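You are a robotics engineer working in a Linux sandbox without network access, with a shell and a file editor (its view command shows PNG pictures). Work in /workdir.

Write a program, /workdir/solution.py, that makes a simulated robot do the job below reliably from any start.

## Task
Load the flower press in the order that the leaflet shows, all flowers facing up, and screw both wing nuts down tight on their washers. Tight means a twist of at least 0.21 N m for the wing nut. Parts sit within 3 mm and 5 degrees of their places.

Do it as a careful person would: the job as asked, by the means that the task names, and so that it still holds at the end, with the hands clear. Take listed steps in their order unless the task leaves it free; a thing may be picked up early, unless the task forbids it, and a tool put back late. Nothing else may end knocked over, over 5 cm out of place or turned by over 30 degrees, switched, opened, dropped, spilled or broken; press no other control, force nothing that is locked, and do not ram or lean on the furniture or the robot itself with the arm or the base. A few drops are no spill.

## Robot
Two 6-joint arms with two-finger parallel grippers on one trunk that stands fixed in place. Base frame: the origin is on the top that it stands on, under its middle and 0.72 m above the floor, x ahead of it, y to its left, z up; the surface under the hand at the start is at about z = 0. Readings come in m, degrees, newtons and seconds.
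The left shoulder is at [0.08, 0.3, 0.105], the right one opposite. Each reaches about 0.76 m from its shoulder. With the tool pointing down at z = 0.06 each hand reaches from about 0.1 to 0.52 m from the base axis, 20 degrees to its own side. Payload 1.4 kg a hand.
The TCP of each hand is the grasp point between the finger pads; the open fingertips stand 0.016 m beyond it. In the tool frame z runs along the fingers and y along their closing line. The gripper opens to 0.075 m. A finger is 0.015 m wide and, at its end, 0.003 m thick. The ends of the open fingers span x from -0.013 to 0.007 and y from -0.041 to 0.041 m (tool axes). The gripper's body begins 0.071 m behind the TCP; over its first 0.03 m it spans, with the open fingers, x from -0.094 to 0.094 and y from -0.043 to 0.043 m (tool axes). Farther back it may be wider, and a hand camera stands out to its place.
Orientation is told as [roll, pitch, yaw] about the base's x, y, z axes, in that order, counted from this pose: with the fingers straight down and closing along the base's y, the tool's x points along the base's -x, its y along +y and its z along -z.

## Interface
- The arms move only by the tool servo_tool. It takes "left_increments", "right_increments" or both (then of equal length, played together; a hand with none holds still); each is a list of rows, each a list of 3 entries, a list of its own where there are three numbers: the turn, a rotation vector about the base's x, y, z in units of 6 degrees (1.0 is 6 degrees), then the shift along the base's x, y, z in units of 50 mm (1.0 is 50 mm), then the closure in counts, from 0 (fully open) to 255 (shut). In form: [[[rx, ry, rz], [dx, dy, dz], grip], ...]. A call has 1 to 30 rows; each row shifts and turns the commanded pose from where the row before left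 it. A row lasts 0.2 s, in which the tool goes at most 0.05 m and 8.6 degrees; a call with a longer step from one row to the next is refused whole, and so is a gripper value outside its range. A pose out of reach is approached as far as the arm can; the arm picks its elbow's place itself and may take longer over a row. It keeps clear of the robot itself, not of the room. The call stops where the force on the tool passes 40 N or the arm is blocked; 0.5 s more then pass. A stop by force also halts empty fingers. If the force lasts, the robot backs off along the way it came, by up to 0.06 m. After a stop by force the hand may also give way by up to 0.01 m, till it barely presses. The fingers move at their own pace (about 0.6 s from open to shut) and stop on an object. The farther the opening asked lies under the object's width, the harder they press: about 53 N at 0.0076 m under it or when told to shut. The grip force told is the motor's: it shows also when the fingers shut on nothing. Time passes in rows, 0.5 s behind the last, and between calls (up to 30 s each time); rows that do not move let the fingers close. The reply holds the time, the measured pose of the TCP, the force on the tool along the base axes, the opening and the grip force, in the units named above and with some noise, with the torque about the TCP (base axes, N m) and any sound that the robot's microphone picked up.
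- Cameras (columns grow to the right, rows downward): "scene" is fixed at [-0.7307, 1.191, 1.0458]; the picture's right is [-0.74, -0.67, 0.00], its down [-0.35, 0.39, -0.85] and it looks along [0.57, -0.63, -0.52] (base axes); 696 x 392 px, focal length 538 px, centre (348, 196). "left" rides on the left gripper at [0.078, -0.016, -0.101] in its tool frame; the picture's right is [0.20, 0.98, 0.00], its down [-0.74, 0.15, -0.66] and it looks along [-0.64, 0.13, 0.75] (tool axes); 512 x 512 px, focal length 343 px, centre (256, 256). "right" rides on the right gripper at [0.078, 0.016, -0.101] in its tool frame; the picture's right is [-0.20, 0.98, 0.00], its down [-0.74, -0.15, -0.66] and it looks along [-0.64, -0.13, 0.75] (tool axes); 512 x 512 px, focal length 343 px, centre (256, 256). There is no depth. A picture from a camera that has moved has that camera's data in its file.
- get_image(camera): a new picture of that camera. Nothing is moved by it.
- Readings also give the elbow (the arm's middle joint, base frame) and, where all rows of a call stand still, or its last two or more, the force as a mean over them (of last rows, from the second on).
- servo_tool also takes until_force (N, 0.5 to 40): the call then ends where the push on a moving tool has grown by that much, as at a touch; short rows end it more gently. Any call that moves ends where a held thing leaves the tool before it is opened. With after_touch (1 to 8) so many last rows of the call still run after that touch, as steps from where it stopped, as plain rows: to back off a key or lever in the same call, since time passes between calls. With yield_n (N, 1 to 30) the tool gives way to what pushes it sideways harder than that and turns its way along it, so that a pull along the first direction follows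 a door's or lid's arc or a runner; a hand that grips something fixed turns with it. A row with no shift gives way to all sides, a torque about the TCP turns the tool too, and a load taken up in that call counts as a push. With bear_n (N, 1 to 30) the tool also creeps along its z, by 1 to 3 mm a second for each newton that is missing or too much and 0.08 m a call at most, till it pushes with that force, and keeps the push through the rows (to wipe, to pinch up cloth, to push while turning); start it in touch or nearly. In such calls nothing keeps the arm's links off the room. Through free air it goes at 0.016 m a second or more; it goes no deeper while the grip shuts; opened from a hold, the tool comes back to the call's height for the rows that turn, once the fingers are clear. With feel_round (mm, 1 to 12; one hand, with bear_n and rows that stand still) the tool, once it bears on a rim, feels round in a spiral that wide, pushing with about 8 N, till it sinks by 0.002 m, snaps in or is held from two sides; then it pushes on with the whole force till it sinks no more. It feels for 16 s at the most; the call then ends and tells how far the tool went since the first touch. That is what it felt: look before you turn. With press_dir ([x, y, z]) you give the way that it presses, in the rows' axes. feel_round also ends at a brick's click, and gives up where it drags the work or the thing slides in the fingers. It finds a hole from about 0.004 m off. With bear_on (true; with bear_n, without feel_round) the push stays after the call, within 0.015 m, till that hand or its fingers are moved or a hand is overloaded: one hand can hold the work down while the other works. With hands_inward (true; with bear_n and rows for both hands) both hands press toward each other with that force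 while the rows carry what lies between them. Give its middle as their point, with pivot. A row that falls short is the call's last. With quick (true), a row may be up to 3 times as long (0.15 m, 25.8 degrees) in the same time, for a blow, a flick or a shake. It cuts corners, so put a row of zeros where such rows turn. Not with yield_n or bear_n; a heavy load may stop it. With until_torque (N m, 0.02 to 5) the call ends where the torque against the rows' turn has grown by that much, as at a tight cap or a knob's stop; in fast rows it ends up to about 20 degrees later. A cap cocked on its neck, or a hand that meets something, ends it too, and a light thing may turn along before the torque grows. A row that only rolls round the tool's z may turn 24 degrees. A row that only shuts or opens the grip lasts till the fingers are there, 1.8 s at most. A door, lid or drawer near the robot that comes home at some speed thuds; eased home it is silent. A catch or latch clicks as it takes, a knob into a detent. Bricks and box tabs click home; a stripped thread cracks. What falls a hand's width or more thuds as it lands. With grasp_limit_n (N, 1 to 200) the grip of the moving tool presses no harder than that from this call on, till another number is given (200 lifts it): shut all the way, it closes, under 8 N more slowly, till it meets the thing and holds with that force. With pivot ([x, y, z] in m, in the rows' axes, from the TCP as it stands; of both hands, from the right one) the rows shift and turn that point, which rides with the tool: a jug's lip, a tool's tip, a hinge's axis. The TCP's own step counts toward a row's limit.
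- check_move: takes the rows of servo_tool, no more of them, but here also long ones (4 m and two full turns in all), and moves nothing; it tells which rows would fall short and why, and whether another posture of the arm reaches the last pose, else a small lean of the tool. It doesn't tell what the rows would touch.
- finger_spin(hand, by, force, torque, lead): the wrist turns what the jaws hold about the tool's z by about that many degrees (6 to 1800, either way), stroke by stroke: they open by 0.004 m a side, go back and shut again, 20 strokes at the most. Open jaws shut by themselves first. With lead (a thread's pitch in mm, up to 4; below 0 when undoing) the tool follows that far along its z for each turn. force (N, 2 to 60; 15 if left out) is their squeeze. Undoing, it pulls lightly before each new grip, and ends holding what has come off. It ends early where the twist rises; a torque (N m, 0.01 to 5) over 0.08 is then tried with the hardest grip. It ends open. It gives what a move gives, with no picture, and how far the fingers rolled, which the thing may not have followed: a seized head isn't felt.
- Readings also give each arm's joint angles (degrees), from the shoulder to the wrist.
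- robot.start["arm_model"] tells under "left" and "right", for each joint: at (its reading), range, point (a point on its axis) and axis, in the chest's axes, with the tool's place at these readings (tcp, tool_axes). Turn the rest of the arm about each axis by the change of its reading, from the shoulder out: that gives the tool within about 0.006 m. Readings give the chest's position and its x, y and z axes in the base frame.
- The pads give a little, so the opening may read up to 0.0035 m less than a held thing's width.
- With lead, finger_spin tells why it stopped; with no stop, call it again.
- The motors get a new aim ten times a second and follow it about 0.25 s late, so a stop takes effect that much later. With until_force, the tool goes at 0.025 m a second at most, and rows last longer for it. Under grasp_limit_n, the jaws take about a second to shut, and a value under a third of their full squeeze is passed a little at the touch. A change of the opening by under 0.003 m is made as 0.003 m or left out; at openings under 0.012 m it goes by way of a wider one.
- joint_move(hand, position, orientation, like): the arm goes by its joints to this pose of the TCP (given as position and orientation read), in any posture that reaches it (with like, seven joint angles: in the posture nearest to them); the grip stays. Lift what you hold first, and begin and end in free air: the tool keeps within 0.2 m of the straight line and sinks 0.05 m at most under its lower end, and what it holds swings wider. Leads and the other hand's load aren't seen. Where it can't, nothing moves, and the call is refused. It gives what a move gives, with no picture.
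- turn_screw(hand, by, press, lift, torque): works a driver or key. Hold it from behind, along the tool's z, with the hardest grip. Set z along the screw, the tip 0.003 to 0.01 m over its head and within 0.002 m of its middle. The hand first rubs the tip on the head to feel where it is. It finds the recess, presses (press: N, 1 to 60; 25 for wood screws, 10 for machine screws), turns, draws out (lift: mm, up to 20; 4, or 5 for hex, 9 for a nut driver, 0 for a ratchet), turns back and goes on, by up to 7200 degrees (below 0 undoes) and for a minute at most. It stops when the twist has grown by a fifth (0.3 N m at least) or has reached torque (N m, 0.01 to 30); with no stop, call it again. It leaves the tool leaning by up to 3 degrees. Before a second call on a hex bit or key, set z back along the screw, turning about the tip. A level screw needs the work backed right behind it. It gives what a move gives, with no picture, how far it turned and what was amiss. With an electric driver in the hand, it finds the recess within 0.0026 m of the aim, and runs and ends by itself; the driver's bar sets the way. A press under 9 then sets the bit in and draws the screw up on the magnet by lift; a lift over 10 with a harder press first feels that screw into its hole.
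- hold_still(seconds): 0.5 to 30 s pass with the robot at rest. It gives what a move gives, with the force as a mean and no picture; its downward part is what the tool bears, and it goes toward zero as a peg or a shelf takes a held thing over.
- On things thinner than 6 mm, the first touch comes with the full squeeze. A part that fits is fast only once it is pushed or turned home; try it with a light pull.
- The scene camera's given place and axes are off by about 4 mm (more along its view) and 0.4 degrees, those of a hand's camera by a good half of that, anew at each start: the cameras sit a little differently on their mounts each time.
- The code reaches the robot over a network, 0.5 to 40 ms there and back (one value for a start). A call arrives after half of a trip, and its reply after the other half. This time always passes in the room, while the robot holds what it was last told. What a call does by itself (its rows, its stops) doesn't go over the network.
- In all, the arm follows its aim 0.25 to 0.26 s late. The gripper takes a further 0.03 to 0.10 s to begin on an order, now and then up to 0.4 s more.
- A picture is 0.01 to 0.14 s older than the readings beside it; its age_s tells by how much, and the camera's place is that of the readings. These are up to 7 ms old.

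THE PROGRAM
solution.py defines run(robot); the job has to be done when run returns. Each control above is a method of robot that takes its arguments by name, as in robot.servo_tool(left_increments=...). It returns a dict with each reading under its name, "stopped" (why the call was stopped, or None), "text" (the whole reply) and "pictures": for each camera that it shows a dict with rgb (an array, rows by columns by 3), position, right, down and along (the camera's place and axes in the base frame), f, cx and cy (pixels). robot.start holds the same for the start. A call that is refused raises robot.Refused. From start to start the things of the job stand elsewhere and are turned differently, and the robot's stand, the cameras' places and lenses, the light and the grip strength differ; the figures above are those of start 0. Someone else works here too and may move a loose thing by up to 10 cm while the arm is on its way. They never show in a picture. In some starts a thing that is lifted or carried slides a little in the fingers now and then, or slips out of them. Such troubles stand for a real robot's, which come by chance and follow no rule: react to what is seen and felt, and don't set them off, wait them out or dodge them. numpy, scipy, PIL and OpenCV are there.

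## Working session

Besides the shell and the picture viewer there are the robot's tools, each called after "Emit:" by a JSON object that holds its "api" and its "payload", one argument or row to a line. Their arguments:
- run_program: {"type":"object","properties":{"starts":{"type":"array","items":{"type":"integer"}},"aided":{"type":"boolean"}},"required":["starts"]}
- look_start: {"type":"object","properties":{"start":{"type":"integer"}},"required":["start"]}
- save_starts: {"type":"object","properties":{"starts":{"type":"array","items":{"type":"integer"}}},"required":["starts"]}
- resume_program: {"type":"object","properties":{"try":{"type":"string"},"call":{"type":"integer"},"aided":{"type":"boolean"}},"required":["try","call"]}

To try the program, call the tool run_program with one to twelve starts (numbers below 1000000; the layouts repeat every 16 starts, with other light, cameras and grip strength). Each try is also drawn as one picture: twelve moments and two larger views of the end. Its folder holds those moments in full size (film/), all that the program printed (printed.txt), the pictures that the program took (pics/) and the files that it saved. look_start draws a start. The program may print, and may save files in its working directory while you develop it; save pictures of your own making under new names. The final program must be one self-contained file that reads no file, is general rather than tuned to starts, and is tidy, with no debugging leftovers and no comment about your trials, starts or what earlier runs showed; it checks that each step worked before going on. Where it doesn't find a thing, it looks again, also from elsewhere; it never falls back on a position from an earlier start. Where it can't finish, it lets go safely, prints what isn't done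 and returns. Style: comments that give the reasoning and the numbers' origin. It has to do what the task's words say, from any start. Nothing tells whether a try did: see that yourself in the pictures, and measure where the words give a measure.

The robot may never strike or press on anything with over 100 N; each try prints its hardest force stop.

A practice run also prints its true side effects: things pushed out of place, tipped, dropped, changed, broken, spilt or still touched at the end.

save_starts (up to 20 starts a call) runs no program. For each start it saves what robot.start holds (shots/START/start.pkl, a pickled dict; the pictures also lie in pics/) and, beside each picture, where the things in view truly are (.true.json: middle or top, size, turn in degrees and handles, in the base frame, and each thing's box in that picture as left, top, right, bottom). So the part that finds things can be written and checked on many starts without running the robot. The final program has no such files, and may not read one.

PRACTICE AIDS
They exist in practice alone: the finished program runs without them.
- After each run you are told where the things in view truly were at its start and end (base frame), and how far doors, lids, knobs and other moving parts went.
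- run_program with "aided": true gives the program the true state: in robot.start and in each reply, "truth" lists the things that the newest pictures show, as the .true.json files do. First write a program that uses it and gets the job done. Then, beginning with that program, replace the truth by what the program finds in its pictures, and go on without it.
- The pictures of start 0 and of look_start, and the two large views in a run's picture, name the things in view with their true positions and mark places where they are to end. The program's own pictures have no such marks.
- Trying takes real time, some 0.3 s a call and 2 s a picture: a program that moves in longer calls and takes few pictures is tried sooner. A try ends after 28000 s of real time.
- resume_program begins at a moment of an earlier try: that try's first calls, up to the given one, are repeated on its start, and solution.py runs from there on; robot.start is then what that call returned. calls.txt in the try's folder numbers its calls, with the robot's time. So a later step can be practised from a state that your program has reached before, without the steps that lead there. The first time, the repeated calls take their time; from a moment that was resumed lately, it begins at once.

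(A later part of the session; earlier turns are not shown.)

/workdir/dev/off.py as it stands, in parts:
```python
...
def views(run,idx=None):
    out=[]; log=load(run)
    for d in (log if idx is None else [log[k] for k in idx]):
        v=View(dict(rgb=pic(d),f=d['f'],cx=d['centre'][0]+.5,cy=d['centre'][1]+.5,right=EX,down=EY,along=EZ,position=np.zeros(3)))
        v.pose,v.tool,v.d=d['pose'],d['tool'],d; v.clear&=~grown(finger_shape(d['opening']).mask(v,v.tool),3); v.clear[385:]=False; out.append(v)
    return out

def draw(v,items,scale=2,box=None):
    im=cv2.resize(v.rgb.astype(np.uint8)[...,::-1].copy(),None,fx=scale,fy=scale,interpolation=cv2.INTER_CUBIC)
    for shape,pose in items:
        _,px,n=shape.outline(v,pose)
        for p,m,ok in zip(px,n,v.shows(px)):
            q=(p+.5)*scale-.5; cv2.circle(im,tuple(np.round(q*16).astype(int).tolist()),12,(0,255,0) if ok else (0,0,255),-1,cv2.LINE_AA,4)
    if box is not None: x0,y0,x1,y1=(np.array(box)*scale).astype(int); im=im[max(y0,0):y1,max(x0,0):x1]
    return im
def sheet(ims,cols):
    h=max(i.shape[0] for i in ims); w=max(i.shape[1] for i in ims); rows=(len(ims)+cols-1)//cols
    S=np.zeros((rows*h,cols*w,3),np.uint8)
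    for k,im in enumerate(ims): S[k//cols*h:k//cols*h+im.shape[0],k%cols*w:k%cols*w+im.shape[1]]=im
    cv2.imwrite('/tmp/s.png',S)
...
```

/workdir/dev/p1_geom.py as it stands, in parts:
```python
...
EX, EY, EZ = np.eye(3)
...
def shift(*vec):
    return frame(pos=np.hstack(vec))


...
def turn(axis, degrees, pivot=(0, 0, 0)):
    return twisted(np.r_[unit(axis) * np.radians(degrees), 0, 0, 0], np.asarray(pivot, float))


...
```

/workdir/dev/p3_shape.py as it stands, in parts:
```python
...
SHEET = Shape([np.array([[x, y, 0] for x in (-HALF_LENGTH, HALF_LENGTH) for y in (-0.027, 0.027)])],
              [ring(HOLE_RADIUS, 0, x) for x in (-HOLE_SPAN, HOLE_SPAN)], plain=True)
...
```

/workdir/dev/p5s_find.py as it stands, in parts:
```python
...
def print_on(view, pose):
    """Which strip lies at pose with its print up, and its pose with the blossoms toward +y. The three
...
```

Emit:
{"api": "run_program", "payload": {
  "starts": [112,113,114,115,116,117,118,119]
}}

```text
start 112: the program ran to its end; ended at 1397 s after 929 calls; force stops 0; side effects: none; picture: runs/031_start112/film.png
truly, at the start (base frame, m): corrugated card pad middle [0.275, 0.195, 0.017], turned 0.0 degrees; flower blotter middle [0.275, -0.177, 0.016], turned 0.0 degrees; corrugated card pad middle [0.275, 0.277, 0.017], turned 0.0 degrees; flower blotter middle [0.275, -0.259, 0.016], turned 0.0 degrees; corrugated card pad middle [0.275, 0.359, 0.017], turned 0.0 degrees; flower blotter middle [0.275, -0.095, 0.016], turned 0.0 degrees; corrugated card pad middle [0.275, 0.441, 0.017], turned 0.0 degrees; flower press lid middle [0.275, -0.34, 0.02], turned 0.0 degrees; flower press base middle [0.275, 0.05, 0.033], turned -90.0 degrees; project board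 middle [0.275, 0.05, 0.008], turned -90.0 degrees; leaflet middle [0.502, -0.057, 0.273], turned -91.0 degrees; project board middle [0.085, 0.338, -0.156], turned -90.0 degrees; filled resin mould middle [0.7, 0.33, 0.146], turned 90.0 degrees; yellow t-shirt middle [0.14, 0.64, 0.032], its own corners (two of the hem, then the upper outer ends) [[0.144, 0.561, 0.001], [0.141, 0.633, 0.001], [0.244, 0.679, 0.001], [0.065, 0.579, 0.001]], the middle of its top edge [0.165, 0.734, 0.002], 21% lying open; dish of teal paint middle [0.71, 0.44, 0.148], turned 90.0 degrees
truly, at the end (base frame, m): corrugated card pad middle [0.275, 0.195, 0.017], turned 0.0 degrees; flower blotter middle [0.275, 0.051, 0.023], turned -90.0 degrees; corrugated card pad middle [0.275, 0.277, 0.017], turned 0.0 degrees; flower blotter middle [0.275, -0.259, 0.016], turned 0.0 degrees; flower blotter middle [0.275, -0.095, 0.016], turned 0.0 degrees; corrugated card pad middle [0.275, 0.05, 0.026], turned -90.0 degrees; flower press lid middle [0.275, -0.34, 0.02], turned 0.0 degrees; washer middle [0.19, 0.025, 0.017], turned -90.0 degrees; washer middle [0.19, -0.025, 0.017], turned -90.0 degrees; yellow t-shirt middle [0.14, 0.64, 0.032], its own corners (two of the hem, then the upper outer ends) [[0.144, 0.561, 0.001], [0.141, 0.633, 0.001], [0.244, 0.679, 0.001], [0.065, 0.579, 0.001]], the middle of its top edge [0.165, 0.734, 0.002], 21% lying open; project board middle [0.085, 0.338, -0.156], turned -90.0 degrees; leaflet middle [0.037, -0.403, -0.187], turned -90.0 degrees; flower press base middle [0.275, 0.05, 0.033], turned -90.0 degrees; project board middle [0.275, 0.05, 0.008], turned -90.0 degrees
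Trying again: the pad is not where it was seen.
Trying again: the pad is not where it was seen.
Trying again: the pad lies where neither hand gets at it.
Trying again: the pad lies where neither hand gets at it.
Trying again: the pad lies where neither hand gets at it.
Trying again: the pad lies where neither hand gets at it.
Trying again: the pad lies where neither hand gets at it.
Not finished: laying the pad has failed 6 times.
Still to be fitted: 3 x pad, 1 x yellow, 1 x purple, 1 x lid, 2 x washer, 2 x wing nut

start 113: the program ran to its end; ended at 933 s after 655 calls; force stops 0; side effects: none; picture: runs/031_start113/film.png
truly, at the start (base frame, m): corrugated card pad middle [0.275, 0.195, 0.017], turned 0.0 degrees; flower blotter middle [0.275, -0.177, 0.016], turned 0.0 degrees; corrugated card pad middle [0.275, 0.277, 0.017], turned 0.0 degrees; flower blotter middle [0.275, -0.259, 0.016], turned 0.0 degrees; corrugated card pad middle [0.275, 0.359, 0.017], turned 0.0 degrees; flower blotter middle [0.275, -0.095, 0.016], turned 0.0 degrees; corrugated card pad middle [0.275, 0.441, 0.017], turned 0.0 degrees; flower press lid middle [0.275, -0.34, 0.02], turned 0.0 degrees; washer middle [0.19, -0.025, 0.017], turned -90.0 degrees; wing nut middle [0.072, 0.054, 0.005], turned 112.0 degrees; wing nut middle [0.099, 0.158, 0.005], turned 146.0 degrees; flower press base middle [0.275, 0.05, 0.033], turned -90.0 degrees; project board middle [0.275, 0.05, 0.008], turned -90.0 degrees; leaflet middle [0.502, 0.042, 0.273], turned -88.0 degrees; yellow t-shirt middle [0.14, 0.64, 0.032], its own corners (two of the hem, then the upper outer ends) [[0.144, 0.561, 0.001], [0.141, 0.633, 0.001], [0.244, 0.679, 0.001], [0.065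, 0.579, 0.001]], the middle of its top edge [0.165, 0.734, 0.002], 21% lying open; gift tag rack middle [0.715, -0.26, 0.147], turned 90.0 degrees
truly, at the end (base frame, m): corrugated card pad middle [0.275, 0.05, 0.02], turned -90.0 degrees; corrugated card pad middle [0.274, 0.05, 0.026], turned -90.0 degrees; flower blotter middle [0.274, 0.05, 0.029], turned -90.0 degrees; corrugated card pad middle [0.274, 0.05, 0.032], turned -90.0 degrees; flower blotter middle [0.275, 0.049, 0.035], turned -90.0 degrees; corrugated card pad middle [0.275, 0.441, 0.017], turned 0.0 degrees; flower press lid middle [0.275, -0.34, 0.02], turned 0.0 degrees; washer middle [0.19, 0.025, 0.017], turned -90.0 degrees; washer middle [0.19, -0.025, 0.017], turned -90.0 degrees; wing nut middle [0.072, 0.054, 0.005], turned 112.0 degrees; wing nut middle [0.099, 0.158, 0.005], turned 146.0 degrees; yellow t-shirt middle [0.14, 0.64, 0.032], its own corners (two of the hem, then the upper outer ends) [[0.144, 0.561, 0.001], [0.141, 0.633, 0.001], [0.244, 0.679, 0.001], [0.065, 0.579, 0.001]], the middle of its top edge [0.165, 0.734, 0.002], 21% lying open
Trying again: the purple lies where neither hand gets at it.
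Trying again: the purple lies where neither hand gets at it.
Trying again: no purple is to be found.
Trying again: the purple lies where neither hand gets at it.
Trying again: no purple is to be found.
Not finished: laying the purple has failed 6 times.
Still to be fitted: 1 x pad, 1 x purple, 1 x lid, 2 x washer, 2 x wing nut

start 114: the program ran to its end; ended at 713 s after 519 calls; force stops 0; side effects: none; picture: runs/031_start114/film.png
truly, at the start (base frame, m): corrugated card pad middle [0.275, 0.195, 0.017], turned 0.0 degrees; flower blotter middle [0.275, -0.177, 0.016], turned 0.0 degrees; corrugated card pad middle [0.275, 0.277, 0.017], turned 0.0 degrees; flower blotter middle [0.275, -0.259, 0.016], turned 0.0 degrees; corrugated card pad middle [0.275, 0.359, 0.017], turned 0.0 degrees; flower blotter middle [0.275, -0.095, 0.016], turned 0.0 degrees; corrugated card pad middle [0.275, 0.441, 0.017], turned 0.0 degrees; flower press lid middle [0.275, -0.34, 0.02], turned 0.0 degrees; wing nut middle [0.187, 0.066, 0.011], turned -117.0 degrees; wing nut middle [0.08, 0.009, 0.005], turned -26.0 degrees; flower press base middle [0.275, 0.05, 0.033], turned -90.0 degrees; project board middle [0.275, 0.05, 0.008], turned -90.0 degrees; leaflet middle [0.528, 0.051, 0.273], turned -83.0 degrees; filled resin mould middle [0.7, 0.33, 0.146], turned 90.0 degrees; yellow t-shirt middle [0.14, 0.64, 0.032], its own corners (two of the hem, then the upper outer ends) [[0.144, 0.561, 0.001], [0.141, 0.633, 0.001], [0.244, 0.679, 0.001], [0.065, 0.579, 0.001]], the middle of its top edge [0.165, 0.734, 0.002], 21% lying open; round gift tag middle [0.715, -0.332, 0.154], turned 90.0 degrees
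truly, at the end (base frame, m): corrugated card pad middle [0.275, 0.05, 0.02], turned -90.0 degrees; flower blotter middle [0.275, 0.05, 0.023], turned -90.0 degrees; corrugated card pad middle [0.274, 0.05, 0.026], turned -90.0 degrees; corrugated card pad middle [0.274, 0.05, 0.032], turned -90.0 degrees; flower blotter middle [0.275, 0.05, 0.035], turned -90.0 degrees; corrugated card pad middle [0.275, 0.441, 0.017], turned 0.0 degrees; flower press lid middle [0.275, -0.34, 0.02], turned 0.0 degrees; washer middle [0.19, 0.025, 0.017], turned -90.0 degrees; washer middle [0.188, -0.025, 0.017], turned -90.0 degrees; wing nut middle [0.187, 0.066, 0.011], turned -117.0 degrees; wing nut middle [0.08, 0.009, 0.005], turned -26.0 degrees; yellow t-shirt middle [0.14, 0.64, 0.032], its own corners (two of the hem, then the upper outer ends) [[0.144, 0.561, 0.001], [0.141, 0.633, 0.001], [0.244, 0.679, 0.001], [0.065, 0.579, 0.001]], the middle of its top edge [0.165, 0.734, 0.002], 21% lying open; leaflet middle [0.037, -0.403, -0.187], turned -90.0 degrees; flower press base middle [0.275, 0.05, 0.033], turned -90.0 degrees; project board middle [0.275, 0.05, 0.008], turned -90.0 degrees
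Trying again: the pad is in the way, and neither hand gets at it.
Trying again: the purple lies where neither hand gets at it.
Trying again: the purple is not where it was seen.
Trying again: the purple lies where neither hand gets at it.
Trying again: the pad was missed by the left hand.
Not finished: laying the purple has failed 6 times.
Still to be fitted: 1 x pad, 1 x purple, 1 x lid, 2 x washer, 2 x wing nut

start 115: the program ran to its end; ended at 861 s after 603 calls; force stops 0; side effects: none; picture: runs/031_start115/film.png
truly, at the start (base frame, m): corrugated card pad middle [0.275, 0.195, 0.017], turned 0.0 degrees; flower blotter middle [0.275, -0.177, 0.016], turned 0.0 degrees; corrugated card pad middle [0.275, 0.277, 0.017], turned 0.0 degrees; flower blotter middle [0.275, -0.259, 0.016], turned 0.0 degrees; corrugated card pad middle [0.275, 0.359, 0.017], turned 0.0 degrees; flower blotter middle [0.275, -0.095, 0.016], turned 0.0 degrees; corrugated card pad middle [0.275, 0.441, 0.017], turned 0.0 degrees; flower press lid middle [0.275, -0.34, 0.02], turned 0.0 degrees; wing nut middle [0.157, 0.127, 0.01], turned -28.0 degrees; wing nut middle [0.067, 0.118, 0.005], turned -119.0 degrees; flower press base middle [0.275, 0.05, 0.033], turned -90.0 degrees; project board middle [0.275, 0.05, 0.008], turned -90.0 degrees; leaflet middle [0.529, 0.102, 0.273], turned -96.0 degrees; filled resin mould middle [0.7, 0.33, 0.146], turned 90.0 degrees; yellow t-shirt middle [0.14, 0.64, 0.032], its own corners (two of the hem, then the upper outer ends) [[0.144, 0.561, 0.001], [0.141, 0.633, 0.001], [0.244, 0.679, 0.001], [0.065, 0.579, 0.001]], the middle of its top edge [0.165, 0.734, 0.002], 21% lying open; gift tag rack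 middle [0.715, -0.26, 0.147], turned 90.0 degrees
truly, at the end (base frame, m): corrugated card pad middle [0.275, 0.195, 0.017], turned 0.0 degrees; flower blotter middle [0.275, -0.177, 0.016], turned 0.0 degrees; corrugated card pad middle [0.275, 0.277, 0.017], turned 0.0 degrees; flower blotter middle [0.275, -0.259, 0.016], turned 0.0 degrees; corrugated card pad middle [0.275, 0.359, 0.017], turned 0.0 degrees; flower blotter middle [0.275, -0.095, 0.016], turned 0.0 degrees; corrugated card pad middle [0.275, 0.441, 0.017], turned 0.0 degrees; flower press lid middle [0.275, -0.34, 0.02], turned 0.0 degrees; washer middle [0.19, 0.025, 0.017], turned -90.0 degrees; wing nut middle [0.157, 0.127, 0.01], turned -28.0 degrees; wing nut middle [0.067, 0.118, 0.005], turned -119.0 degrees; yellow t-shirt middle [0.14, 0.64, 0.032], its own corners (two of the hem, then the upper outer ends) [[0.144, 0.561, 0.001], [0.141, 0.633, 0.001], [0.244, 0.679, 0.001], [0.065, 0.579, 0.001]], the middle of its top edge [0.165, 0.734, 0.002], 21% lying open; leaflet middle [0.037, -0.403, -0.187], turned -90.0 degrees; flower press base middle [0.275, 0.05, 0.033], turned -90.0 degrees; project board middle [0.275, 0.05, 0.008], turned -90.0 degrees
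Trying again: the pad is not where it was seen.
Trying again: the pad is not where it was seen.
Trying again: the pad is not where it was seen.
Trying again: the pad is not where it was seen.
Trying again: the pad lies with no room for the fingers.
Trying again: the right arm cannot follow its path.
Not finished: laying the pad has failed 6 times.
Still to be fitted: 4 x pad, 1 x pink, 1 x yellow, 1 x purple, 1 x lid, 2 x washer, 2 x wing nut

start 116: the program ran to its end; ended at 1553 s after 1099 calls; force stops 0; side effects: none; picture: runs/031_start116/film.png
truly, at the start (base frame, m): corrugated card pad middle [0.275, 0.195, 0.017], turned 0.0 degrees; flower blotter middle [0.275, -0.177, 0.016], turned 0.0 degrees; corrugated card pad middle [0.275, 0.277, 0.017], turned 0.0 degrees; flower blotter middle [0.275, -0.259, 0.016], turned 0.0 degrees; corrugated card pad middle [0.275, 0.359, 0.017], turned 0.0 degrees; flower blotter middle [0.275, -0.095, 0.016], turned 0.0 degrees; corrugated card pad middle [0.275, 0.441, 0.017], turned 0.0 degrees; flower press lid middle [0.275, -0.34, 0.02], turned 0.0 degrees; wing nut middle [0.14, 0.143, 0.005], turned -67.0 degrees; flower press base middle [0.275, 0.05, 0.033], turned -90.0 degrees; project board middle [0.275, 0.05, 0.008], turned -90.0 degrees; leaflet middle [0.518, 0.123, 0.273], turned -89.0 degrees; yellow t-shirt middle [0.14, 0.64, 0.032], its own corners (two of the hem, then the upper outer ends) [[0.144, 0.561, 0.001], [0.141, 0.633, 0.001], [0.244, 0.679, 0.001], [0.065, 0.579, 0.001]], the middle of its top edge [0.165, 0.734, 0.002], 21% lying open; gift tag rack middle [0.715, -0.26, 0.147], turned 90.0 degrees; round gift tag middle [0.715, -0.332, 0.154],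 turned 90.0 degrees; round gift tag middle [0.715, -0.26, 0.154], turned 90.0 degrees
truly, at the end (base frame, m): corrugated card pad middle [0.275, 0.05, 0.02], turned -90.0 degrees; flower blotter middle [0.275, 0.05, 0.023], turned -90.0 degrees; corrugated card pad middle [0.274, 0.049, 0.026], turned -90.0 degrees; flower blotter middle [0.275, 0.05, 0.029], turned -90.0 degrees; corrugated card pad middle [0.275, 0.051, 0.032], turned -91.0 degrees; corrugated card pad middle [0.274, 0.05, 0.038], turned -90.0 degrees; flower press lid middle [0.274, 0.051, 0.045], turned -90.0 degrees; washer middle [0.275, 0.132, 0.051], turned -130.0 degrees; wing nut middle [0.276, 0.133, 0.06], turned 133.0 degrees; yellow t-shirt middle [0.14, 0.64, 0.032], its own corners (two of the hem, then the upper outer ends) [[0.144, 0.561, 0.001], [0.141, 0.633, 0.001], [0.244, 0.679, 0.001], [0.065, 0.579, 0.001]], the middle of its top edge [0.165, 0.734, 0.002], 21% lying open; flower press base middle [0.275, 0.05, 0.033], turned -90.0 degrees; leaflet middle [0.037, -0.403, -0.187], turned -90.0 degrees; project board middle [0.275, 0.05, 0.008], turned -90.0 degrees; leaflet middle [0.518, 0.123, 0.273], turned -89.0 degrees
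Trying again: the right arm cannot follow its path.
Trying again: the right arm cannot follow its path.
Trying again: the lid has slipped out of the right hand.
The press is loaded as the leaflet shows, and both wing nuts are tight.

start 117: the program ran to its end; ended at 2517 s after 1724 calls; force stops 0; side effects: none; picture: runs/031_start117/film.png
truly, at the start (base frame, m): corrugated card pad middle [0.275, 0.195, 0.017], turned 0.0 degrees; flower blotter middle [0.275, -0.177, 0.016], turned 0.0 degrees; corrugated card pad middle [0.275, 0.277, 0.017], turned 0.0 degrees; flower blotter middle [0.275, -0.259, 0.016], turned 0.0 degrees; corrugated card pad middle [0.275, 0.359, 0.017], turned 0.0 degrees; flower blotter middle [0.275, -0.095, 0.016], turned 0.0 degrees; corrugated card pad middle [0.275, 0.441, 0.017], turned 0.0 degrees; flower press lid middle [0.275, -0.34, 0.02], turned 0.0 degrees; wing nut middle [0.096, 0.089, 0.005], turned 111.0 degrees; wing nut middle [0.114, 0.153, 0.005], turned -105.0 degrees; flower press base middle [0.275, 0.05, 0.033], turned -90.0 degrees; project board middle [0.275, 0.05, 0.008], turned -90.0 degrees; leaflet middle [0.524, 0.063, 0.273], turned -90.0 degrees; filled resin mould middle [0.7, 0.33, 0.146], turned 90.0 degrees; yellow t-shirt middle [0.14, 0.64, 0.032], its own corners (two of the hem, then the upper outer ends) [[0.144, 0.561, 0.001], [0.141, 0.633, 0.001], [0.244, 0.679, 0.001], [0.065, 0.579, 0.001]], the middle of its top edge [0.165, 0.734, 0.002], 21% lying open; round gift tag middle [0.715, -0.332, 0.154], turned 90.0 degrees
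truly, at the end (base frame, m): corrugated card pad middle [0.275, 0.195, 0.017], turned 0.0 degrees; flower blotter middle [0.274, 0.05, 0.023], turned -90.0 degrees; corrugated card pad middle [0.274, 0.051, 0.026], turned -90.0 degrees; flower blotter middle [0.274, 0.051, 0.029], turned -90.0 degrees; corrugated card pad middle [0.275, 0.359, 0.017], turned 0.0 degrees; flower blotter middle [0.274, 0.439, 0.016], turned 0.0 degrees; corrugated card pad middle [0.274, 0.051, 0.02], turned -90.0 degrees; flower press lid middle [0.275, -0.34, 0.02], turned 0.0 degrees; washer middle [0.19, 0.025, 0.017], turned -90.0 degrees; washer middle [0.19, -0.025, 0.017], turned -90.0 degrees; wing nut middle [0.096, 0.089, 0.005], turned 111.0 degrees; wing nut middle [0.114, 0.153, 0.005], turned -105.0 degrees; yellow t-shirt middle [0.14, 0.64, 0.032], its own corners (two of the hem, then the upper outer ends) [[0.144, 0.561, 0.001], [0.141, 0.633, 0.001], [0.244, 0.679, 0.001], [0.065, 0.579, 0.001]], the middle of its top edge [0.165, 0.734, 0.002], 21% lying open; leaflet middle [0.037, -0.403, -0.187], turned -90.0 degrees; flower press base middle [0.275, 0.05, 0.033], turned -90.0 degrees; project board middle [0.275, 0.05, 0.008], turned -90.0 degrees
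Trying again: the pad is not where it was seen.
Trying again: the pad is not where it was seen.
Trying again: the pad is not where it was seen.
Trying again: the pad lies with no room for the fingers.
Trying again: the pad is not where it was seen.
Trying again: the pad lies where neither hand gets at it.
Trying again: the pad is not where it was seen.
Trying again: the pad is not where it was seen.
Trying again: the pad is not where it was seen.
Trying again: the pad is not where it was seen.
Trying again: the pad is not where it was seen.
Trying again: the pad is not where it was seen.
Not finished: laying the pad has failed 6 times.
Still to be fitted: 2 x pad, 1 x purple, 1 x lid, 2 x washer, 2 x wing nut

start 118: the program ran to its end; ended at 374 s after 279 calls; force stops 0; side effects: fp card2 is still touched; picture: runs/031_start118/film.png
truly, at the start (base frame, m): corrugated card pad middle [0.275, 0.195, 0.017], turned 0.0 degrees; flower blotter middle [0.275, -0.177, 0.016], turned 0.0 degrees; corrugated card pad middle [0.275, 0.277, 0.017], turned 0.0 degrees; flower blotter middle [0.275, -0.259, 0.016], turned 0.0 degrees; corrugated card pad middle [0.275, 0.359, 0.017], turned 0.0 degrees; flower blotter middle [0.275, -0.095, 0.016], turned 0.0 degrees; corrugated card pad middle [0.275, 0.441, 0.017], turned 0.0 degrees; flower press lid middle [0.275, -0.34, 0.02], turned 0.0 degrees; washer middle [0.19, 0.025, 0.017], turned -90.0 degrees; washer middle [0.19, -0.025, 0.017], turned -90.0 degrees; wing nut middle [0.21, 0.119, 0.011], turned 34.0 degrees; wing nut middle [0.097, -0.013, 0.005], turned -6.0 degrees; flower press base middle [0.275, 0.05, 0.033], turned -90.0 degrees; project board middle [0.275, 0.05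, 0.008], turned -90.0 degrees; leaflet middle [0.516, 0.024, 0.273], turned -94.0 degrees; yellow t-shirt middle [0.14, 0.64, 0.032], its own corners (two of the hem, then the upper outer ends) [[0.144, 0.561, 0.001], [0.141, 0.633, 0.001], [0.244, 0.679, 0.001], [0.065, 0.579, 0.001]], the middle of its top edge [0.165, 0.734, 0.002], 21% lying open
truly, at the end (base frame, m): corrugated card pad middle [0.249, 0.232, 0.018], turned 8.0 degrees; flower blotter middle [0.275, -0.177, 0.016], turned 0.0 degrees; corrugated card pad middle [0.275, 0.275, 0.054], turned -1.0 degrees; corrugated card pad middle [0.275, 0.359, 0.017], turned 0.0 degrees; flower blotter middle [0.275, -0.095, 0.016], turned 0.0 degrees; corrugated card pad middle [0.275, 0.441, 0.017], turned 0.0 degrees; flower press lid middle [0.275, -0.34, 0.02], turned 0.0 degrees; washer middle [0.19, 0.025, 0.017], turned -90.0 degrees; washer middle [0.19, -0.025, 0.017], turned -90.0 degrees; wing nut middle [0.21, 0.119, 0.011], turned 34.0 degrees; wing nut middle [0.097, -0.013, 0.005], turned -6.0 degrees; flower press base middle [0.261, 0.147, 0.043], turned -81.0 degrees; project board middle [0.275, 0.05, 0.008], turned -90.0 degrees; leaflet middle [0.516, 0.024, 0.273], turned -94.0 degrees; yellow t-shirt middle [0.14, 0.64, 0.032], its own corners (two of the hem, then the upper outer ends) [[0.144, 0.561, 0.001], [0.141, 0.633, 0.001], [0.244, 0.679, 0.001], [0.065, 0.579, 0.001]], the middle of its top edge [0.165, 0.734, 0.002], 21% lying open
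Trying again: the pad has slipped out of the left hand.
Trying again: the pad is not where it was seen.
Trying again: the left hand does not reach [0.   0.01 0.08].
Not finished: the left arm was stopped: stopped in row 3 (left hand): the arm was blocked (forearm on something outside); the commanded pose is now the measured one.
Still to be fitted: 4 x pad, 1 x pink, 1 x yellow, 1 x purple, 1 x lid, 2 x washer, 2 x wing nut
The left arm stays where it is: the left arm was stopped: stopped in row 5 (left hand): the arm was blocked (forearm on something outside); the commanded pose is now the measured one.

start 119: the program ran to its end; ended at 303 s after 238 calls; force stops 0; side effects: none; picture: runs/031_start119/film.png
truly, at the start (base frame, m): corrugated card pad middle [0.275, 0.195, 0.017], turned 0.0 degrees; flower blotter middle [0.275, -0.177, 0.016], turned 0.0 degrees; corrugated card pad middle [0.275, 0.277, 0.017], turned 0.0 degrees; flower blotter middle [0.275, -0.259, 0.016], turned 0.0 degrees; corrugated card pad middle [0.275, 0.359, 0.017], turned 0.0 degrees; flower blotter middle [0.275, -0.095, 0.016], turned 0.0 degrees; corrugated card pad middle [0.275, 0.441, 0.017], turned 0.0 degrees; flower press lid middle [0.275, -0.34, 0.02], turned 0.0 degrees; washer middle [0.19, 0.025, 0.017], turned -90.0 degrees; washer middle [0.19, -0.025, 0.017], turned -90.0 degrees; wing nut middle [0.216, 0.135, 0.011], turned -102.0 degrees; wing nut middle [0.121, -0.071, 0.005], turned 115.0 degrees; flower press base middle [0.275, 0.05, 0.033], turned -90.0 degrees; project board middle [0.275, 0.05, 0.008], turned -90.0 degrees; leaflet middle [0.509, 0.02, 0.273], turned -94.0 degrees; project board middle [0.085, 0.338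, -0.156], turned -90.0 degrees
truly, at the end (base frame, m): corrugated card pad middle [0.276, 0.051, 0.02], turned -90.0 degrees; flower blotter middle [0.275, -0.177, 0.016], turned 0.0 degrees; corrugated card pad middle [0.276, 0.05, 0.024], turned -90.0 degrees; flower blotter middle [0.275, -0.259, 0.016], turned 0.0 degrees; corrugated card pad middle [0.275, 0.051, 0.028], turned -90.0 degrees; flower blotter middle [0.275, -0.095, 0.016], turned 0.0 degrees; corrugated card pad middle [0.275, 0.051, 0.032], turned -90.0 degrees; flower press lid middle [0.275, -0.34, 0.02], turned 0.0 degrees; washer middle [0.19, 0.025, 0.017], turned -90.0 degrees; washer middle [0.19, -0.025, 0.017], turned -90.0 degrees; wing nut middle [0.216, 0.135, 0.011], turned -102.0 degrees; wing nut middle [0.121, -0.071, 0.005], turned 115.0 degrees; yellow t-shirt middle [0.14, 0.64, 0.032], its own corners (two of the hem, then the upper outer ends) [[0.144, 0.561, 0.001], [0.141, 0.633, 0.001], [0.244, 0.679, 0.001], [0.065, 0.579, 0.001]], the middle of its top edge [0.165, 0.734, 0.002], 21% lying open; project board middle [0.085, 0.338, -0.156], turned -90.0 degrees
Trying again: the pad lies where neither hand gets at it.
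Trying again: the pad lies where neither hand gets at it.
Not finished: laying the pad has failed 6 times.
Still to be fitted: 4 x pad, 1 x pink, 1 x yellow, 1 x purple, 1 x lid, 2 x washer, 2 x wing nut
```

```bash
cd /workdir/runs; cp -r /workdir/dev /workdir/dev_bak_1940; f(){ grep -vE "\] (note|look)" $1/debug.txt | cut -c1-${3:-170} | sed -E 's/ +/ /g; s/np.float64//g' | head -${2:-30}; }; f 031_start119 24; echo; f 031_start115 30
```

```text
[15 #49] press [ 0. -0. -89.96 0.07 -0.26 0. ] 0.55 [array([-0.83, 0.31]), array([0. , 0.3])]
[16 #52] leaflet [253.06 -23.19 367.86 -3.98 30.37] [0.68 0.92 0.82 0.79 0.93 0.9 0.91 0.81 0.91 0.79]
[16 #52] [[0.18, 0.52, 1.22], [0.07, 0.23, 0.2], [0.17, 0.47, 1.14], [0.06, 0.11, 0.57], [0.2, 0.57, 1.31], [0.19, 0.35, 0.17], [0.18, 0.52, 1.25]] [1. 1. 1.]
[16 #53] checkpoint read 53
[16 #54] grip left pad True 15 0 [-20.34 145.05 27.82] 41
[17 #57] hover pad [ 0.18 -0.16 0.04 -0.21 145.01 19.05] 0.72 [ 0.04 -0.12 0.09 -0.2 -0.05 -0.08] [0.29 0.19 0.76 0.45 5.99 0.35] [-1.08 -1.12 3.2 ]
[18 #60] down pad [ 0.15 -0.12 0. -0.13 144.94 18.91] 0.71 [-0.03 0.04 -0.04 0.08 -0.07 -0.14] [ 0.1 0.13 0.22 0.49 0.37 -0.67] [-3.55 3.04 -2.2 ]
[18 #62] closed 0.0533 10.6 [-0.68 -0.91 1.1 ]
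[19 #63] gripped [-0.21 -0.02 0.48 0.68 -2.61 -0.08] 0.72 [ -0.88 -164.91 0.08 -18.25 -2.73 14.4 ]
[20 #67] track [ -0.09 0.06 -90.11 -0.64 -1.48 73.44] slip [-0.17 0.1 0.07 -0.04 0.02 0.02] 0.73 0.73
[21 #72] track [ -0.69 -0.66 -90.09 -0.9 -0.45 60.53] slip [-0.08 -0.86 0.08 -0.03 0.02 0.46] 0.72 0.72
[21 #72] entered [-0.81 -0.29 -1.08 -0.25] [-3.75 -1.37]
[22 #74] track [ -0.7 -0.05 -90.07 -0.91 -0.36 57.89] slip [-0.18 -0.01 0.02 -0.04 0.02 0.08] 0.7 0.7
[22 #74] entered [-0.91 -0.16 -1.11 -0.12] [-5.8 -4.48]
[23 #81] placed pad [ 0.36 0.65 0.11 -2.19 -1.14 1.64] 0.57 pad
[23 #82] grip left pad True 15 0 [-20.63 227.19 27.74] 38
[24 #85] hover pad [ 0.29 -0.14 0.03 -0.41 227.27 19.3 ] 0.74 [ 0.34 -0.1 0.03 -0.11 0.09 0.24] [ 0.39 0.02 0.57 -0.45 2.81 -0.47] [0.69 0.51 3.6 ]
[25 #87] down pad [ 0.12 -0.08 -0.04 -0.24 227.22 19.16] 0.71 [-0.16 0.05 -0.07 0.16 -0.05 -0.13] [ 0.07 0.13 -0.15 -0.77 0.52 -0.01] [-0.21 0.8 2.4 ]
[25 #88] closed 0.0533 10.8 [-3.83 1.73 -0.3 ]
[26 #89] gripped [-0.22 0.08 -0.37 1.32 -4.14 -0.26] 0.72 [ -0.42 -165.3 -0.31 -19.92 -2.87 14.27]
[27 #93] track [ 1.19 2.66 -90.65 -2.2 0.15 72.79] slip [-0.67 2.48 -0.6 0.13 -0.93 0.07] 0.56 0.2
[28 #98] track [ 1.18 1.06 -89.28 0.38 0.94 56.09] slip [ 0.2 1.13 0.67 -0.11 0.99 -1.99] 0.71 0.54
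[28 #98] entered [-0.71 1.26 1.34 1.35] [-4.81 -9.01]
[29 #105] placed pad [ 0.19 0.06 0.04 0.36 -0.61 3.82] 0.58 pad

[15 #49] press [ 0. 0. -90.08 -0.15 -0.23 0. ] 0.48 [array([-0.83, 0.36]), array([-0.43, 0.35])]
[16 #52] leaflet [277.55 54.03 371.42 -6.67 31.07] [0.67 0.9 0.76 0.76 0.88 0.84 0.86 0.76 0.88 0.82]
[16 #52] [[0.13, 0.38, 1.07], [0.05, 0.17, 0.16], [0.14, 0.35, 1.0], [0.06, 0.11, 0.39], [0.13, 0.38, 1.09], [0.17, 0.29, 0.16], [0.12, 0.34, 1.03]] [1. 1. 1.]
[16 #53] checkpoint read 53
[16 #54] grip left pad True 15 0 [-20.33 145.05 28.08] 38
[17 #57] hover pad [ 0.22 0.03 -0.01 -0.35 145.02 19.15] 0.66 [ 0.25 0.09 -0.02 -0.35 -0.03 -0.25] [-0.48 0.35 0.02 -0.32 -0.35 -0.42] [0.1 0.8 3.1]
[17 #57] RECOVER the pad is not where it was seen
[18 #60] placed pad [ 0.16 1.28 0.3 -0.72 0.21 -1.39] 0.51 pad
[27 #90] grip left pad True 15 0 [-20.7 227.43 27.81] 33
[28 #93] hover pad [ 0.23 0.03 -0.07 -0.44 227.11 19.37] 0.65 [ 0.44 0.11 -0.19 -0.07 -0.33 0.22] [-0.04 0.48 -0.03 -1.34 -0.48 -0.14] [-0.5 -0.4 2.8]
[28 #93] RECOVER the pad is not where it was seen
[29 #96] placed pad [ 0.21 1.27 0.29 -0.73 0.12 -1.44] 0.5 pad
[59 #219] grip left pad True 15 0 [-20.55 309.3 28.05] 35
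[60 #222] hover pad [ 0.36 0.01 -0.05 -0.46 309.1 19.44] 0.64 [ 0.55 0.3 -0.13 -0.24 -0.19 -0.01] [-0.41 0.24 -0.37 -1.19 -1.38 0.3 ] [ 0.3 -1.1 3.5]
[60 #222] RECOVER the pad is not where it was seen
[61 #225] placed pad [ 0.19 1.27 0.3 -0.75 0.14 -1.37] 0.5 pad
[91 #348] grip left pad True 15 0 [-20.71 391.64 27.87] 42
[92 #351] hover pad [ 0.03 -0.08 0.06 -0.41 391.43 20.41] 0.62 [ 0.16 -0.02 -0.16 -0.03 -0.27 1.21] [-0.12 0.1 -0.34 0.53 -0.36 -1.05] [ 0.2 -0.3 3.5]
[92 #351] RECOVER the pad is not where it was seen
[93 #354] placed pad [ 0.17 1.25 0.23 -0.78 0.17 -1.47] 0.5 pad
[123 #478] grip left pad True 15 0 [ -50.59 -149.91 33.93] 27
[124 #481] hover pad [ -5.84 -0.54 -0.04 -30.43 -144.85 19.8 ] 0.56 [-5.76 -0.54 0.39 -0.17 5.22 0.81] [ 0.05 0.04 -0.26 -0.21 -1.38 2.24] [-0.9 0.6 2.5]
[124 #481] RECOVER the pad lies with no room for the fingers
[125 #484] placed pad [ 0.13 1.3 0.29 -0.8 0.16 -1.34] 0.5 pad
[150 #598] RECOVER the right arm cannot follow its path
[151 #602] placed pad [ 0.13 1.23 0.28 -0.63 0.16 -1.4 ] 0.48 pink
```

```bash
cd /workdir/dev; cat > t49.py <<'E'
exec(open('off.py').read())
ims=[]
for run,k,pose in (('031_start119',23,shift(0,0,.022)@turn(EZ,-90)),('031_start119',29,shift(0,0,.026)@turn(EZ,-90)),('031_start115',17,shift(0,.145,.019)),('031_start115',18,shift(0,0,.018)@turn(EZ,-90)),('031_start115',28,shift(0,.227,.019)),('031_start112',17,shift(0,.145,.019))):
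    v=views(run,[k])[0]; ims.append(draw(v,[(SHEET,pose)],1,(0,0,512,390))); print(print_on(v,pose)[0])
sheet(ims,3)
E
python3 t49.py
```

```text
pad
pad
pink
pad
pink
pad
```

View /tmp/s.png

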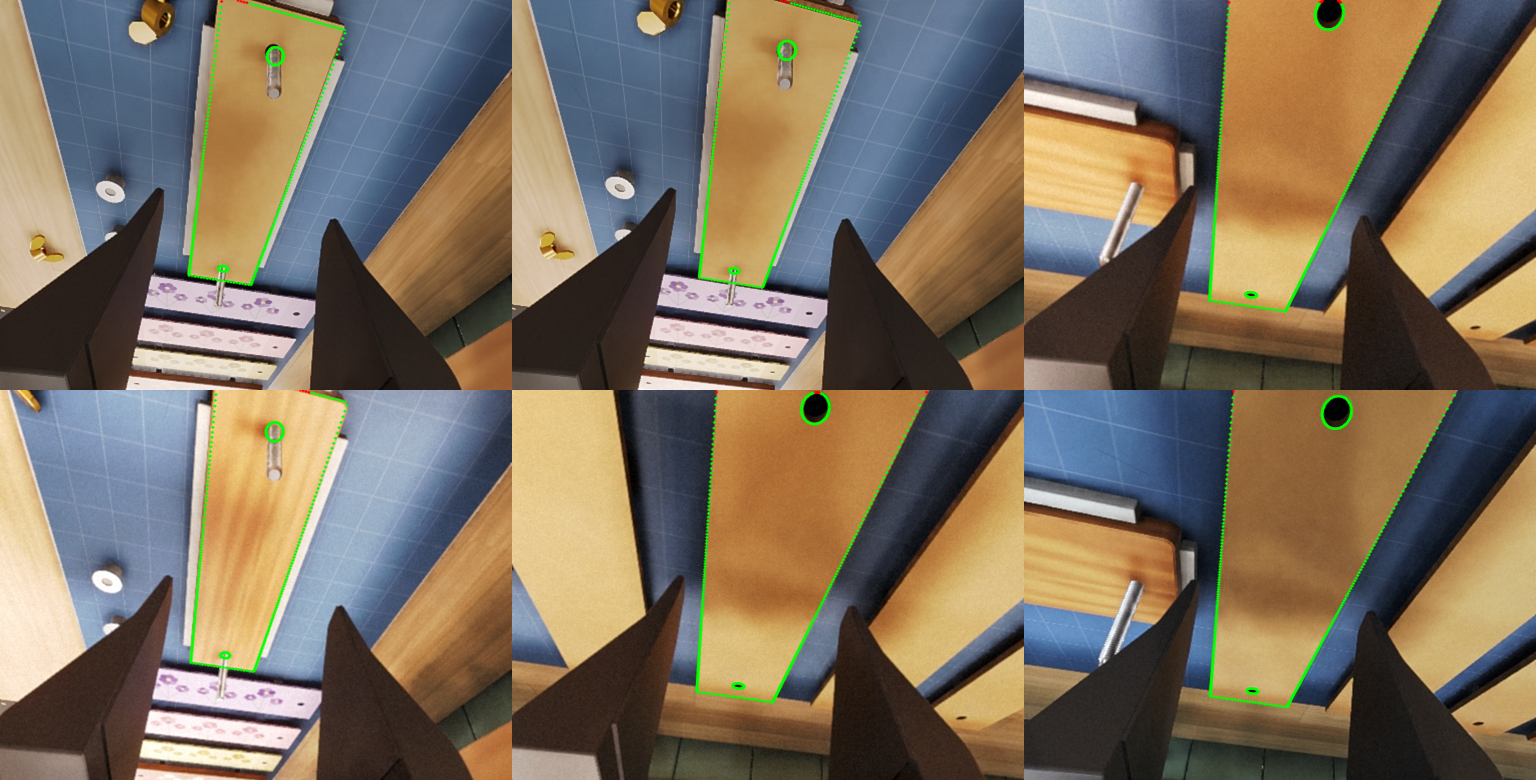

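```bash
cd /workdir/runs; f(){ grep -vE "\] (note|look)" $1/debug.txt | cut -c1-${4:-170} | sed -E 's/ +/ /g; s/np.float64//g' | sed -n "$2,$3p"; }; f 031_start118 5 40; echo; for s in 112 113 114 116 117 119; do echo $s; grep -h "placed" 031_start$s/debug.txt | sed -E 's/ +/ /g' | head -12; done
```

```text
[16 #54] grip left pad True 15 -90 [-3.48 38.8 35.64] 44
[16 #55] move to [ 0. 0. 0. 0. 391. 20.]
[17 #58] hover pad [ -0.06 0.18 -89.84 -0.31 24.22 20.38] 0.48 [-0.39 1.51 -0.07 2.88 5.75 -0.79] [ 0.07 0.09 -0.43 0.4 2.17 -0.27] [ 2.3 -1. 1.7]
[18 #60] down pad [ -6.88 6.83 -89.79 0.45 23.67 23.17] 0.4 [-0.12 8.58 -0.13 0.76 -0.55 2.79] [ 0.16 -0.04 -0.36 -0.85 -0.36 -0.12] [-0.5 -1.1 3.7]
[18 #62] closed 0.0559 7.0 [ 2.5 -1.8 1.2]
[19 #63] gripped [ 0.25 -2.27 0.71 2.2 0.05 0.99] 0.23 [ -0.99 -167.37 0.77 -19.41 0.05 17.07]
[19 #66] RECOVER the pad has slipped out of the left hand
[20 #68] placed pad [0.06 0.15 0.37 0. 0.32 1.24] 0.24 pad
[29 #98] grip left pad True 15 0 [-20.3 145.1 28.08] 39
[30 #101] hover pad [ 4.15 -0.07 -0.05 0.06 144.79 20.71] 0.54 [ 4.23 -0.02 -0.07 0.04 -0.3 1.31] [ 0.08 0.53 0.04 -0.57 -0.89 0.35] [-0.1 0.4 2.8]
[30 #101] RECOVER the pad is not where it was seen
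[31 #104] placed pad [ 0.17 0.48 -0.29 -0.11 0.45 2.07] 0.15 pad
[61 #234] grip left pad True 15 0 [-20.62 226.97 27.8 ] 34
[62 #237] hover pad [ 0.26 -0.33 -0.01 -0.25 227.58 19.27] 0.64 [ 0.46 -0.16 -0.06 0.04 0.63 0.11] [-0.07 0.31 -0.25 -0.41 -0.35 -0.45] [-0.1 -1. 2.5]
[63 #240] down pad [ 0.11 0.25 0.03 -0.39 227.02 19.33] 0.65 [-0.15 0.59 0.04 -0.14 -0.56 0.06] [-0.08 0.72 -0.02 0.6 -0.6 -0.37] [-3.6 0.1 -1.2]
[63 #241] closed 0.0536 7.8 [-4.2 1.6 -0.8]
[64 #242] gripped [-0.01 0.64 0.23 0.26 -1.17 -0.17] 0.67 [ -0.83 -165.75 0.17 -17.54 0.12 12.63]
[65 #246] track [ 0.15 0.34 -90.4 -1.91 1.83 70.23] slip [ 0.05 0.06 -0.08 0.03 -0.03 -0.22] 0.65 0.65
[66 #251] track [ -6.36 -5.91 -90.01 1.02 -1.18 61.26] slip [-0.63 -7.4 -0.27 -0.26 -0. 1.72] 0.64 0.1
[66 #251] entered [ 1.35 -2.41 0.85 -0.85] [-12.95 9.54]
[67 #253] track [ 0.11 -0.6 -89.92 0.5 -1.06 69.83] slip [ 0.19 -0.11 -0.04 -0.03 -0.04 0.06] 0.66 0.66
[68 #258] track [ -5.64 -4.8 -90.42 -1.29 0.16 61.67] slip [-0.37 -6.85 -0.24 -0.33 -0.03 1.7 ] 0.66 0.18
[68 #258] entered [-0.48 -0.79 -1.98 0.38] [-10.83 8.23]
[69 #260] track [ -0.51 -1.15 -89.53 0.37 -0.52 70.03] slip [ 0.29 -0.61 -0.05 -0.03 -0.04 0.13] 0.68 0.67
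[70 #263] track [ -5.67 -6.94 -90.78 -0.4 0.04 60.78] slip [ 0.82 -8.14 -0.36 -0.4 -0.14 1.77] 0.62 0.04
[70 #263] entered [ 1.18 -1.29 -1.67 0.44] [-13.64 9.3 ]
[71 #265] track [ -0.34 -0.75 -89.66 0.13 -0.85 69.75] slip [-0.1 -0.18 -0.04 0.01 -0.01 0.15] 0.64 0.64
[72 #268] track [ -4.6 -5.39 -89.99 -0.86 0.58 61.65] slip [ 0.71 -6.73 0.1 -0.32 -0.02 1.69] 0.64 0.21
[72 #268] entered [-0.59 -0.36 -0.86 0.82] [-10.4 7.75]
[73 #270] track [ -7.05 -7.41 -89.55 -1.02 0.59 60.31] slip [ 0.25 -9.29 0.2 -0.53 0.02 2.32] 0.62 0.17
[73 #270] entered [-1.27 -1.12 -0.53 1.21] [-15.78 10.52]
[73 #270] RECOVER the left hand does not reach [0. 0.01 0.08]
[74 #275] track [ -0.81 -0.23 -0.82 -3.28 225.37 61.23] slip [-0.59 0.66 -0.04 0.17 0.02 0.13] 0.58 0.58

112
[18 #60] placed pad [ 0.16 1.41 0.28 -0.64 -0.07 -1.11] 0.5 pad
[29 #96] placed pad [ 0.14 1.34 0.23 -0.77 0.03 -1.18] 0.51 pad
[65 #241] placed pad [ 0.08 0.13 0.15 -0.15 0.86 0.25] 0.61 pad
[71 #273] placed pink [ 0.04 0.21 0.06 -1.08 -0.08 0.56] 0.7 pink
[78 #307] placed pad [ 0.02 -0.01 0.15 -0.52 0.05 0.34] 0.62 pink
[91 #356] placed pad [ 0.03 0.05 0.13 -0.63 -0.02 0.53] 0.63 pink
[122 #500] placed pad [ 0.06 0.05 0.19 -0.57 0.05 0.35] 0.65 pink
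[153 #644] placed pad [-0.03 -0.08 0.17 -0.54 0.02 0.57] 0.62 pink
[184 #788] placed pad [-0.01 0.03 0.17 -0.63 -0.02 0.59] 0.63 pink
[215 #928] placed pad [ 0.07 0.02 0.16 -0.59 0.01 0.47] 0.63 pink
113
[22 #80] placed pad [ 0.08 0.18 -0.03 -0.83 1.23 0.23] 0.65 pad
[29 #107] placed pink [ 0.03 0.11 -0.11 0.38 -1.16 0.26] 0.75 pink
[35 #135] placed pad [ 0.39 0.39 0.13 -1.23 -0.19 1.04] 0.64 pad
[51 #213] placed yellow [ 0.13 0.1 0.03 -0.99 -1.38 0.41] 0.67 yellow
[58 #237] placed pad [ 0.08 0.08 -0.01 -0.42 -1.14 0.01] 0.64 pad
[64 #265] placed purple [ 0.16 1.07 -0.12 -1.18 0.13 2.38] 0.61 purple
[86 #352] placed purple [ 0.03 1.15 -0.18 -1.31 0.15 2.59] 0.57 purple
[93 #376] placed purple [ 0.07 1.06 -0.13 -1.3 0.16 2.56] 0.62 purple
[124 #504] placed purple [ 0.17 1.05 -0.12 -1.19 0.12 2.43] 0.6 purple
[129 #520] placed purple [ 0.11 1. -0.1 -1.18 0.12 2.3 ] 0.65 purple
[160 #654] placed purple [ 0.17 0.92 -0.1 -0.98 0.08 2.08] 0.65 purple
114
[22 #77] placed pad [ 0.15 0.21 0.07 -1.34 0.29 0.15] 0.68 pad
[28 #113] placed pink [ 0.1 0.18 -0.08 -1.1 0.52 0.32] 0.71 pink
[35 #148] placed pad [ 0.17 0.13 0.11 -0.63 -0.46 0. ] 0.7 pad
[47 #204] placed yellow [ 0.08 0.17 -0. 0.65 0.63 0.31] 0.64 yellow
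[53 #229] placed pad [ 0.1 0.19 0.13 -0.96 -1.09 -0.12] 0.66 pad
[59 #252] placed purple [ 0.11 0.98 0.09 -1.86 -0.51 2.12] 0.61 purple
[81 #339] placed purple [ 0.14 0.8 0.14 -1.71 -0.6 1.74] 0.66 purple
[82 #341] placed purple [ 0.08 1. 0.09 -1.95 -0.49 2.23] 0.63 purple
[85 #351] placed purple [ 0.12 1.06 0.08 -1.93 -0.51 2.26] 0.61 purple
[90 #367] placed purple [ 0.09 1.01 0.09 -2. -0.5 2.32] 0.62 purple
[124 #518] placed purple [ 0.15 0.79 0.12 -1.73 -0.6 1.73] 0.67 purple
116
[22 #81] placed pad [ 0.14 0.29 0.23 -1.63 0.14 0.74] 0.67 pad
[31 #117] placed pink [ 0.03 0.11 -0.2 -0.52 -0.59 0.64] 0.69 pink
[38 #146] placed pad [-0.05 -0.22 0.05 -0.38 -1.25 0.5 ] 0.59 pad
[48 #199] placed yellow [ 0.45 0.62 -0.11 -0.62 1.72 2.26] 0.62 yellow
[61 #251] placed yellow [ 0.44 0.67 -0.09 -0.69 1.74 2.32] 0.6 yellow
[74 #303] placed yellow [ 0.06 0.11 -0.02 0.28 1.65 0.72] 0.52 yellow
[80 #327] placed pad [-0. 0.09 -0.04 -0.87 -1.27 0.01] 0.59 pad
[89 #361] placed purple [ 0.19 0.13 -0.56 -0.34 -0.57 0.55] 0.71 purple
[95 #384] placed pad [ 0.35 0.39 -0.29 -1.57 -0.27 0.91] 0.58 pad
[99 #403] placed lid [-0.22 -1.53 0.02 0.44 0.25 -4.05] 0.4 pad
[106 #439] placed lid [-0.07 0.07 0.05 0.39 -0.28 -0.37] 0.51 lid
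117
[18 #60] placed pad [ 0.18 1.26 0.05 -0.81 -0.18 -1.29] 0.5 pad
[29 #96] placed pad [ 0.2 1.14 0.01 -0.79 -0.15 -1.37] 0.49 pad
[61 #227] placed pad [ 0.2 1.16 0.03 -0.81 -0.26 -1.19] 0.5 pad
[97 #380] placed pad [ 0.05 0.23 -0.16 -1.74 -0.17 0.77] 0.61 pad
[103 #412] placed pink [-0.17 -0.02 0.01 -0.11 -0.95 0.37] 0.64 pink
[105 #419] placed pad [-0.19 0.17 0.03 -0.49 -1.07 -3.39] 0.63 pink
[137 #562] placed pad [-0.23 0.13 0. -0.56 -1.04 -3.32] 0.64 pink
[172 #712] placed pad [-0.18 0.14 0. -0.65 -1.07 -3.29] 0.63 pink
[208 #869] placed pad [-0.04 0.19 0.13 -1.39 0.09 0.43] 0.61 pad
[218 #914] placed yellow [-0.11 0.17 0.15 -1.26 -1.25 0.63] 0.61 yellow
[250 #1060] placed pad [ 0.4 0.28 -0.07 -1.3 -0.3 4.15] 0.37 yellow
[282 #1190] placed pad [ 0.1 2.17 -0.31 -1.46 -0.53 0.22] 0.37 yellow
119
[23 #81] placed pad [ 0.36 0.65 0.11 -2.19 -1.14 1.64] 0.57 pad
[29 #105] placed pad [ 0.19 0.06 0.04 0.36 -0.61 3.82] 0.58 pad
[35 #129] placed pad [ 0.26 -0.1 -0.27 -1.19 -0.54 7.41] 0.61 pad
[43 #162] placed pad [-0.01 0.23 0.22 1.32 -0.47 0.3 ] 0.34 pad
[58 #216] placed pad [-0. 0.15 0.25 1.18 -0.54 0.28] 0.31 pink
[64 #237] placed pad [ 0.01 0.2 0.24 1.24 -0.57 0.38] 0.31 pad
```

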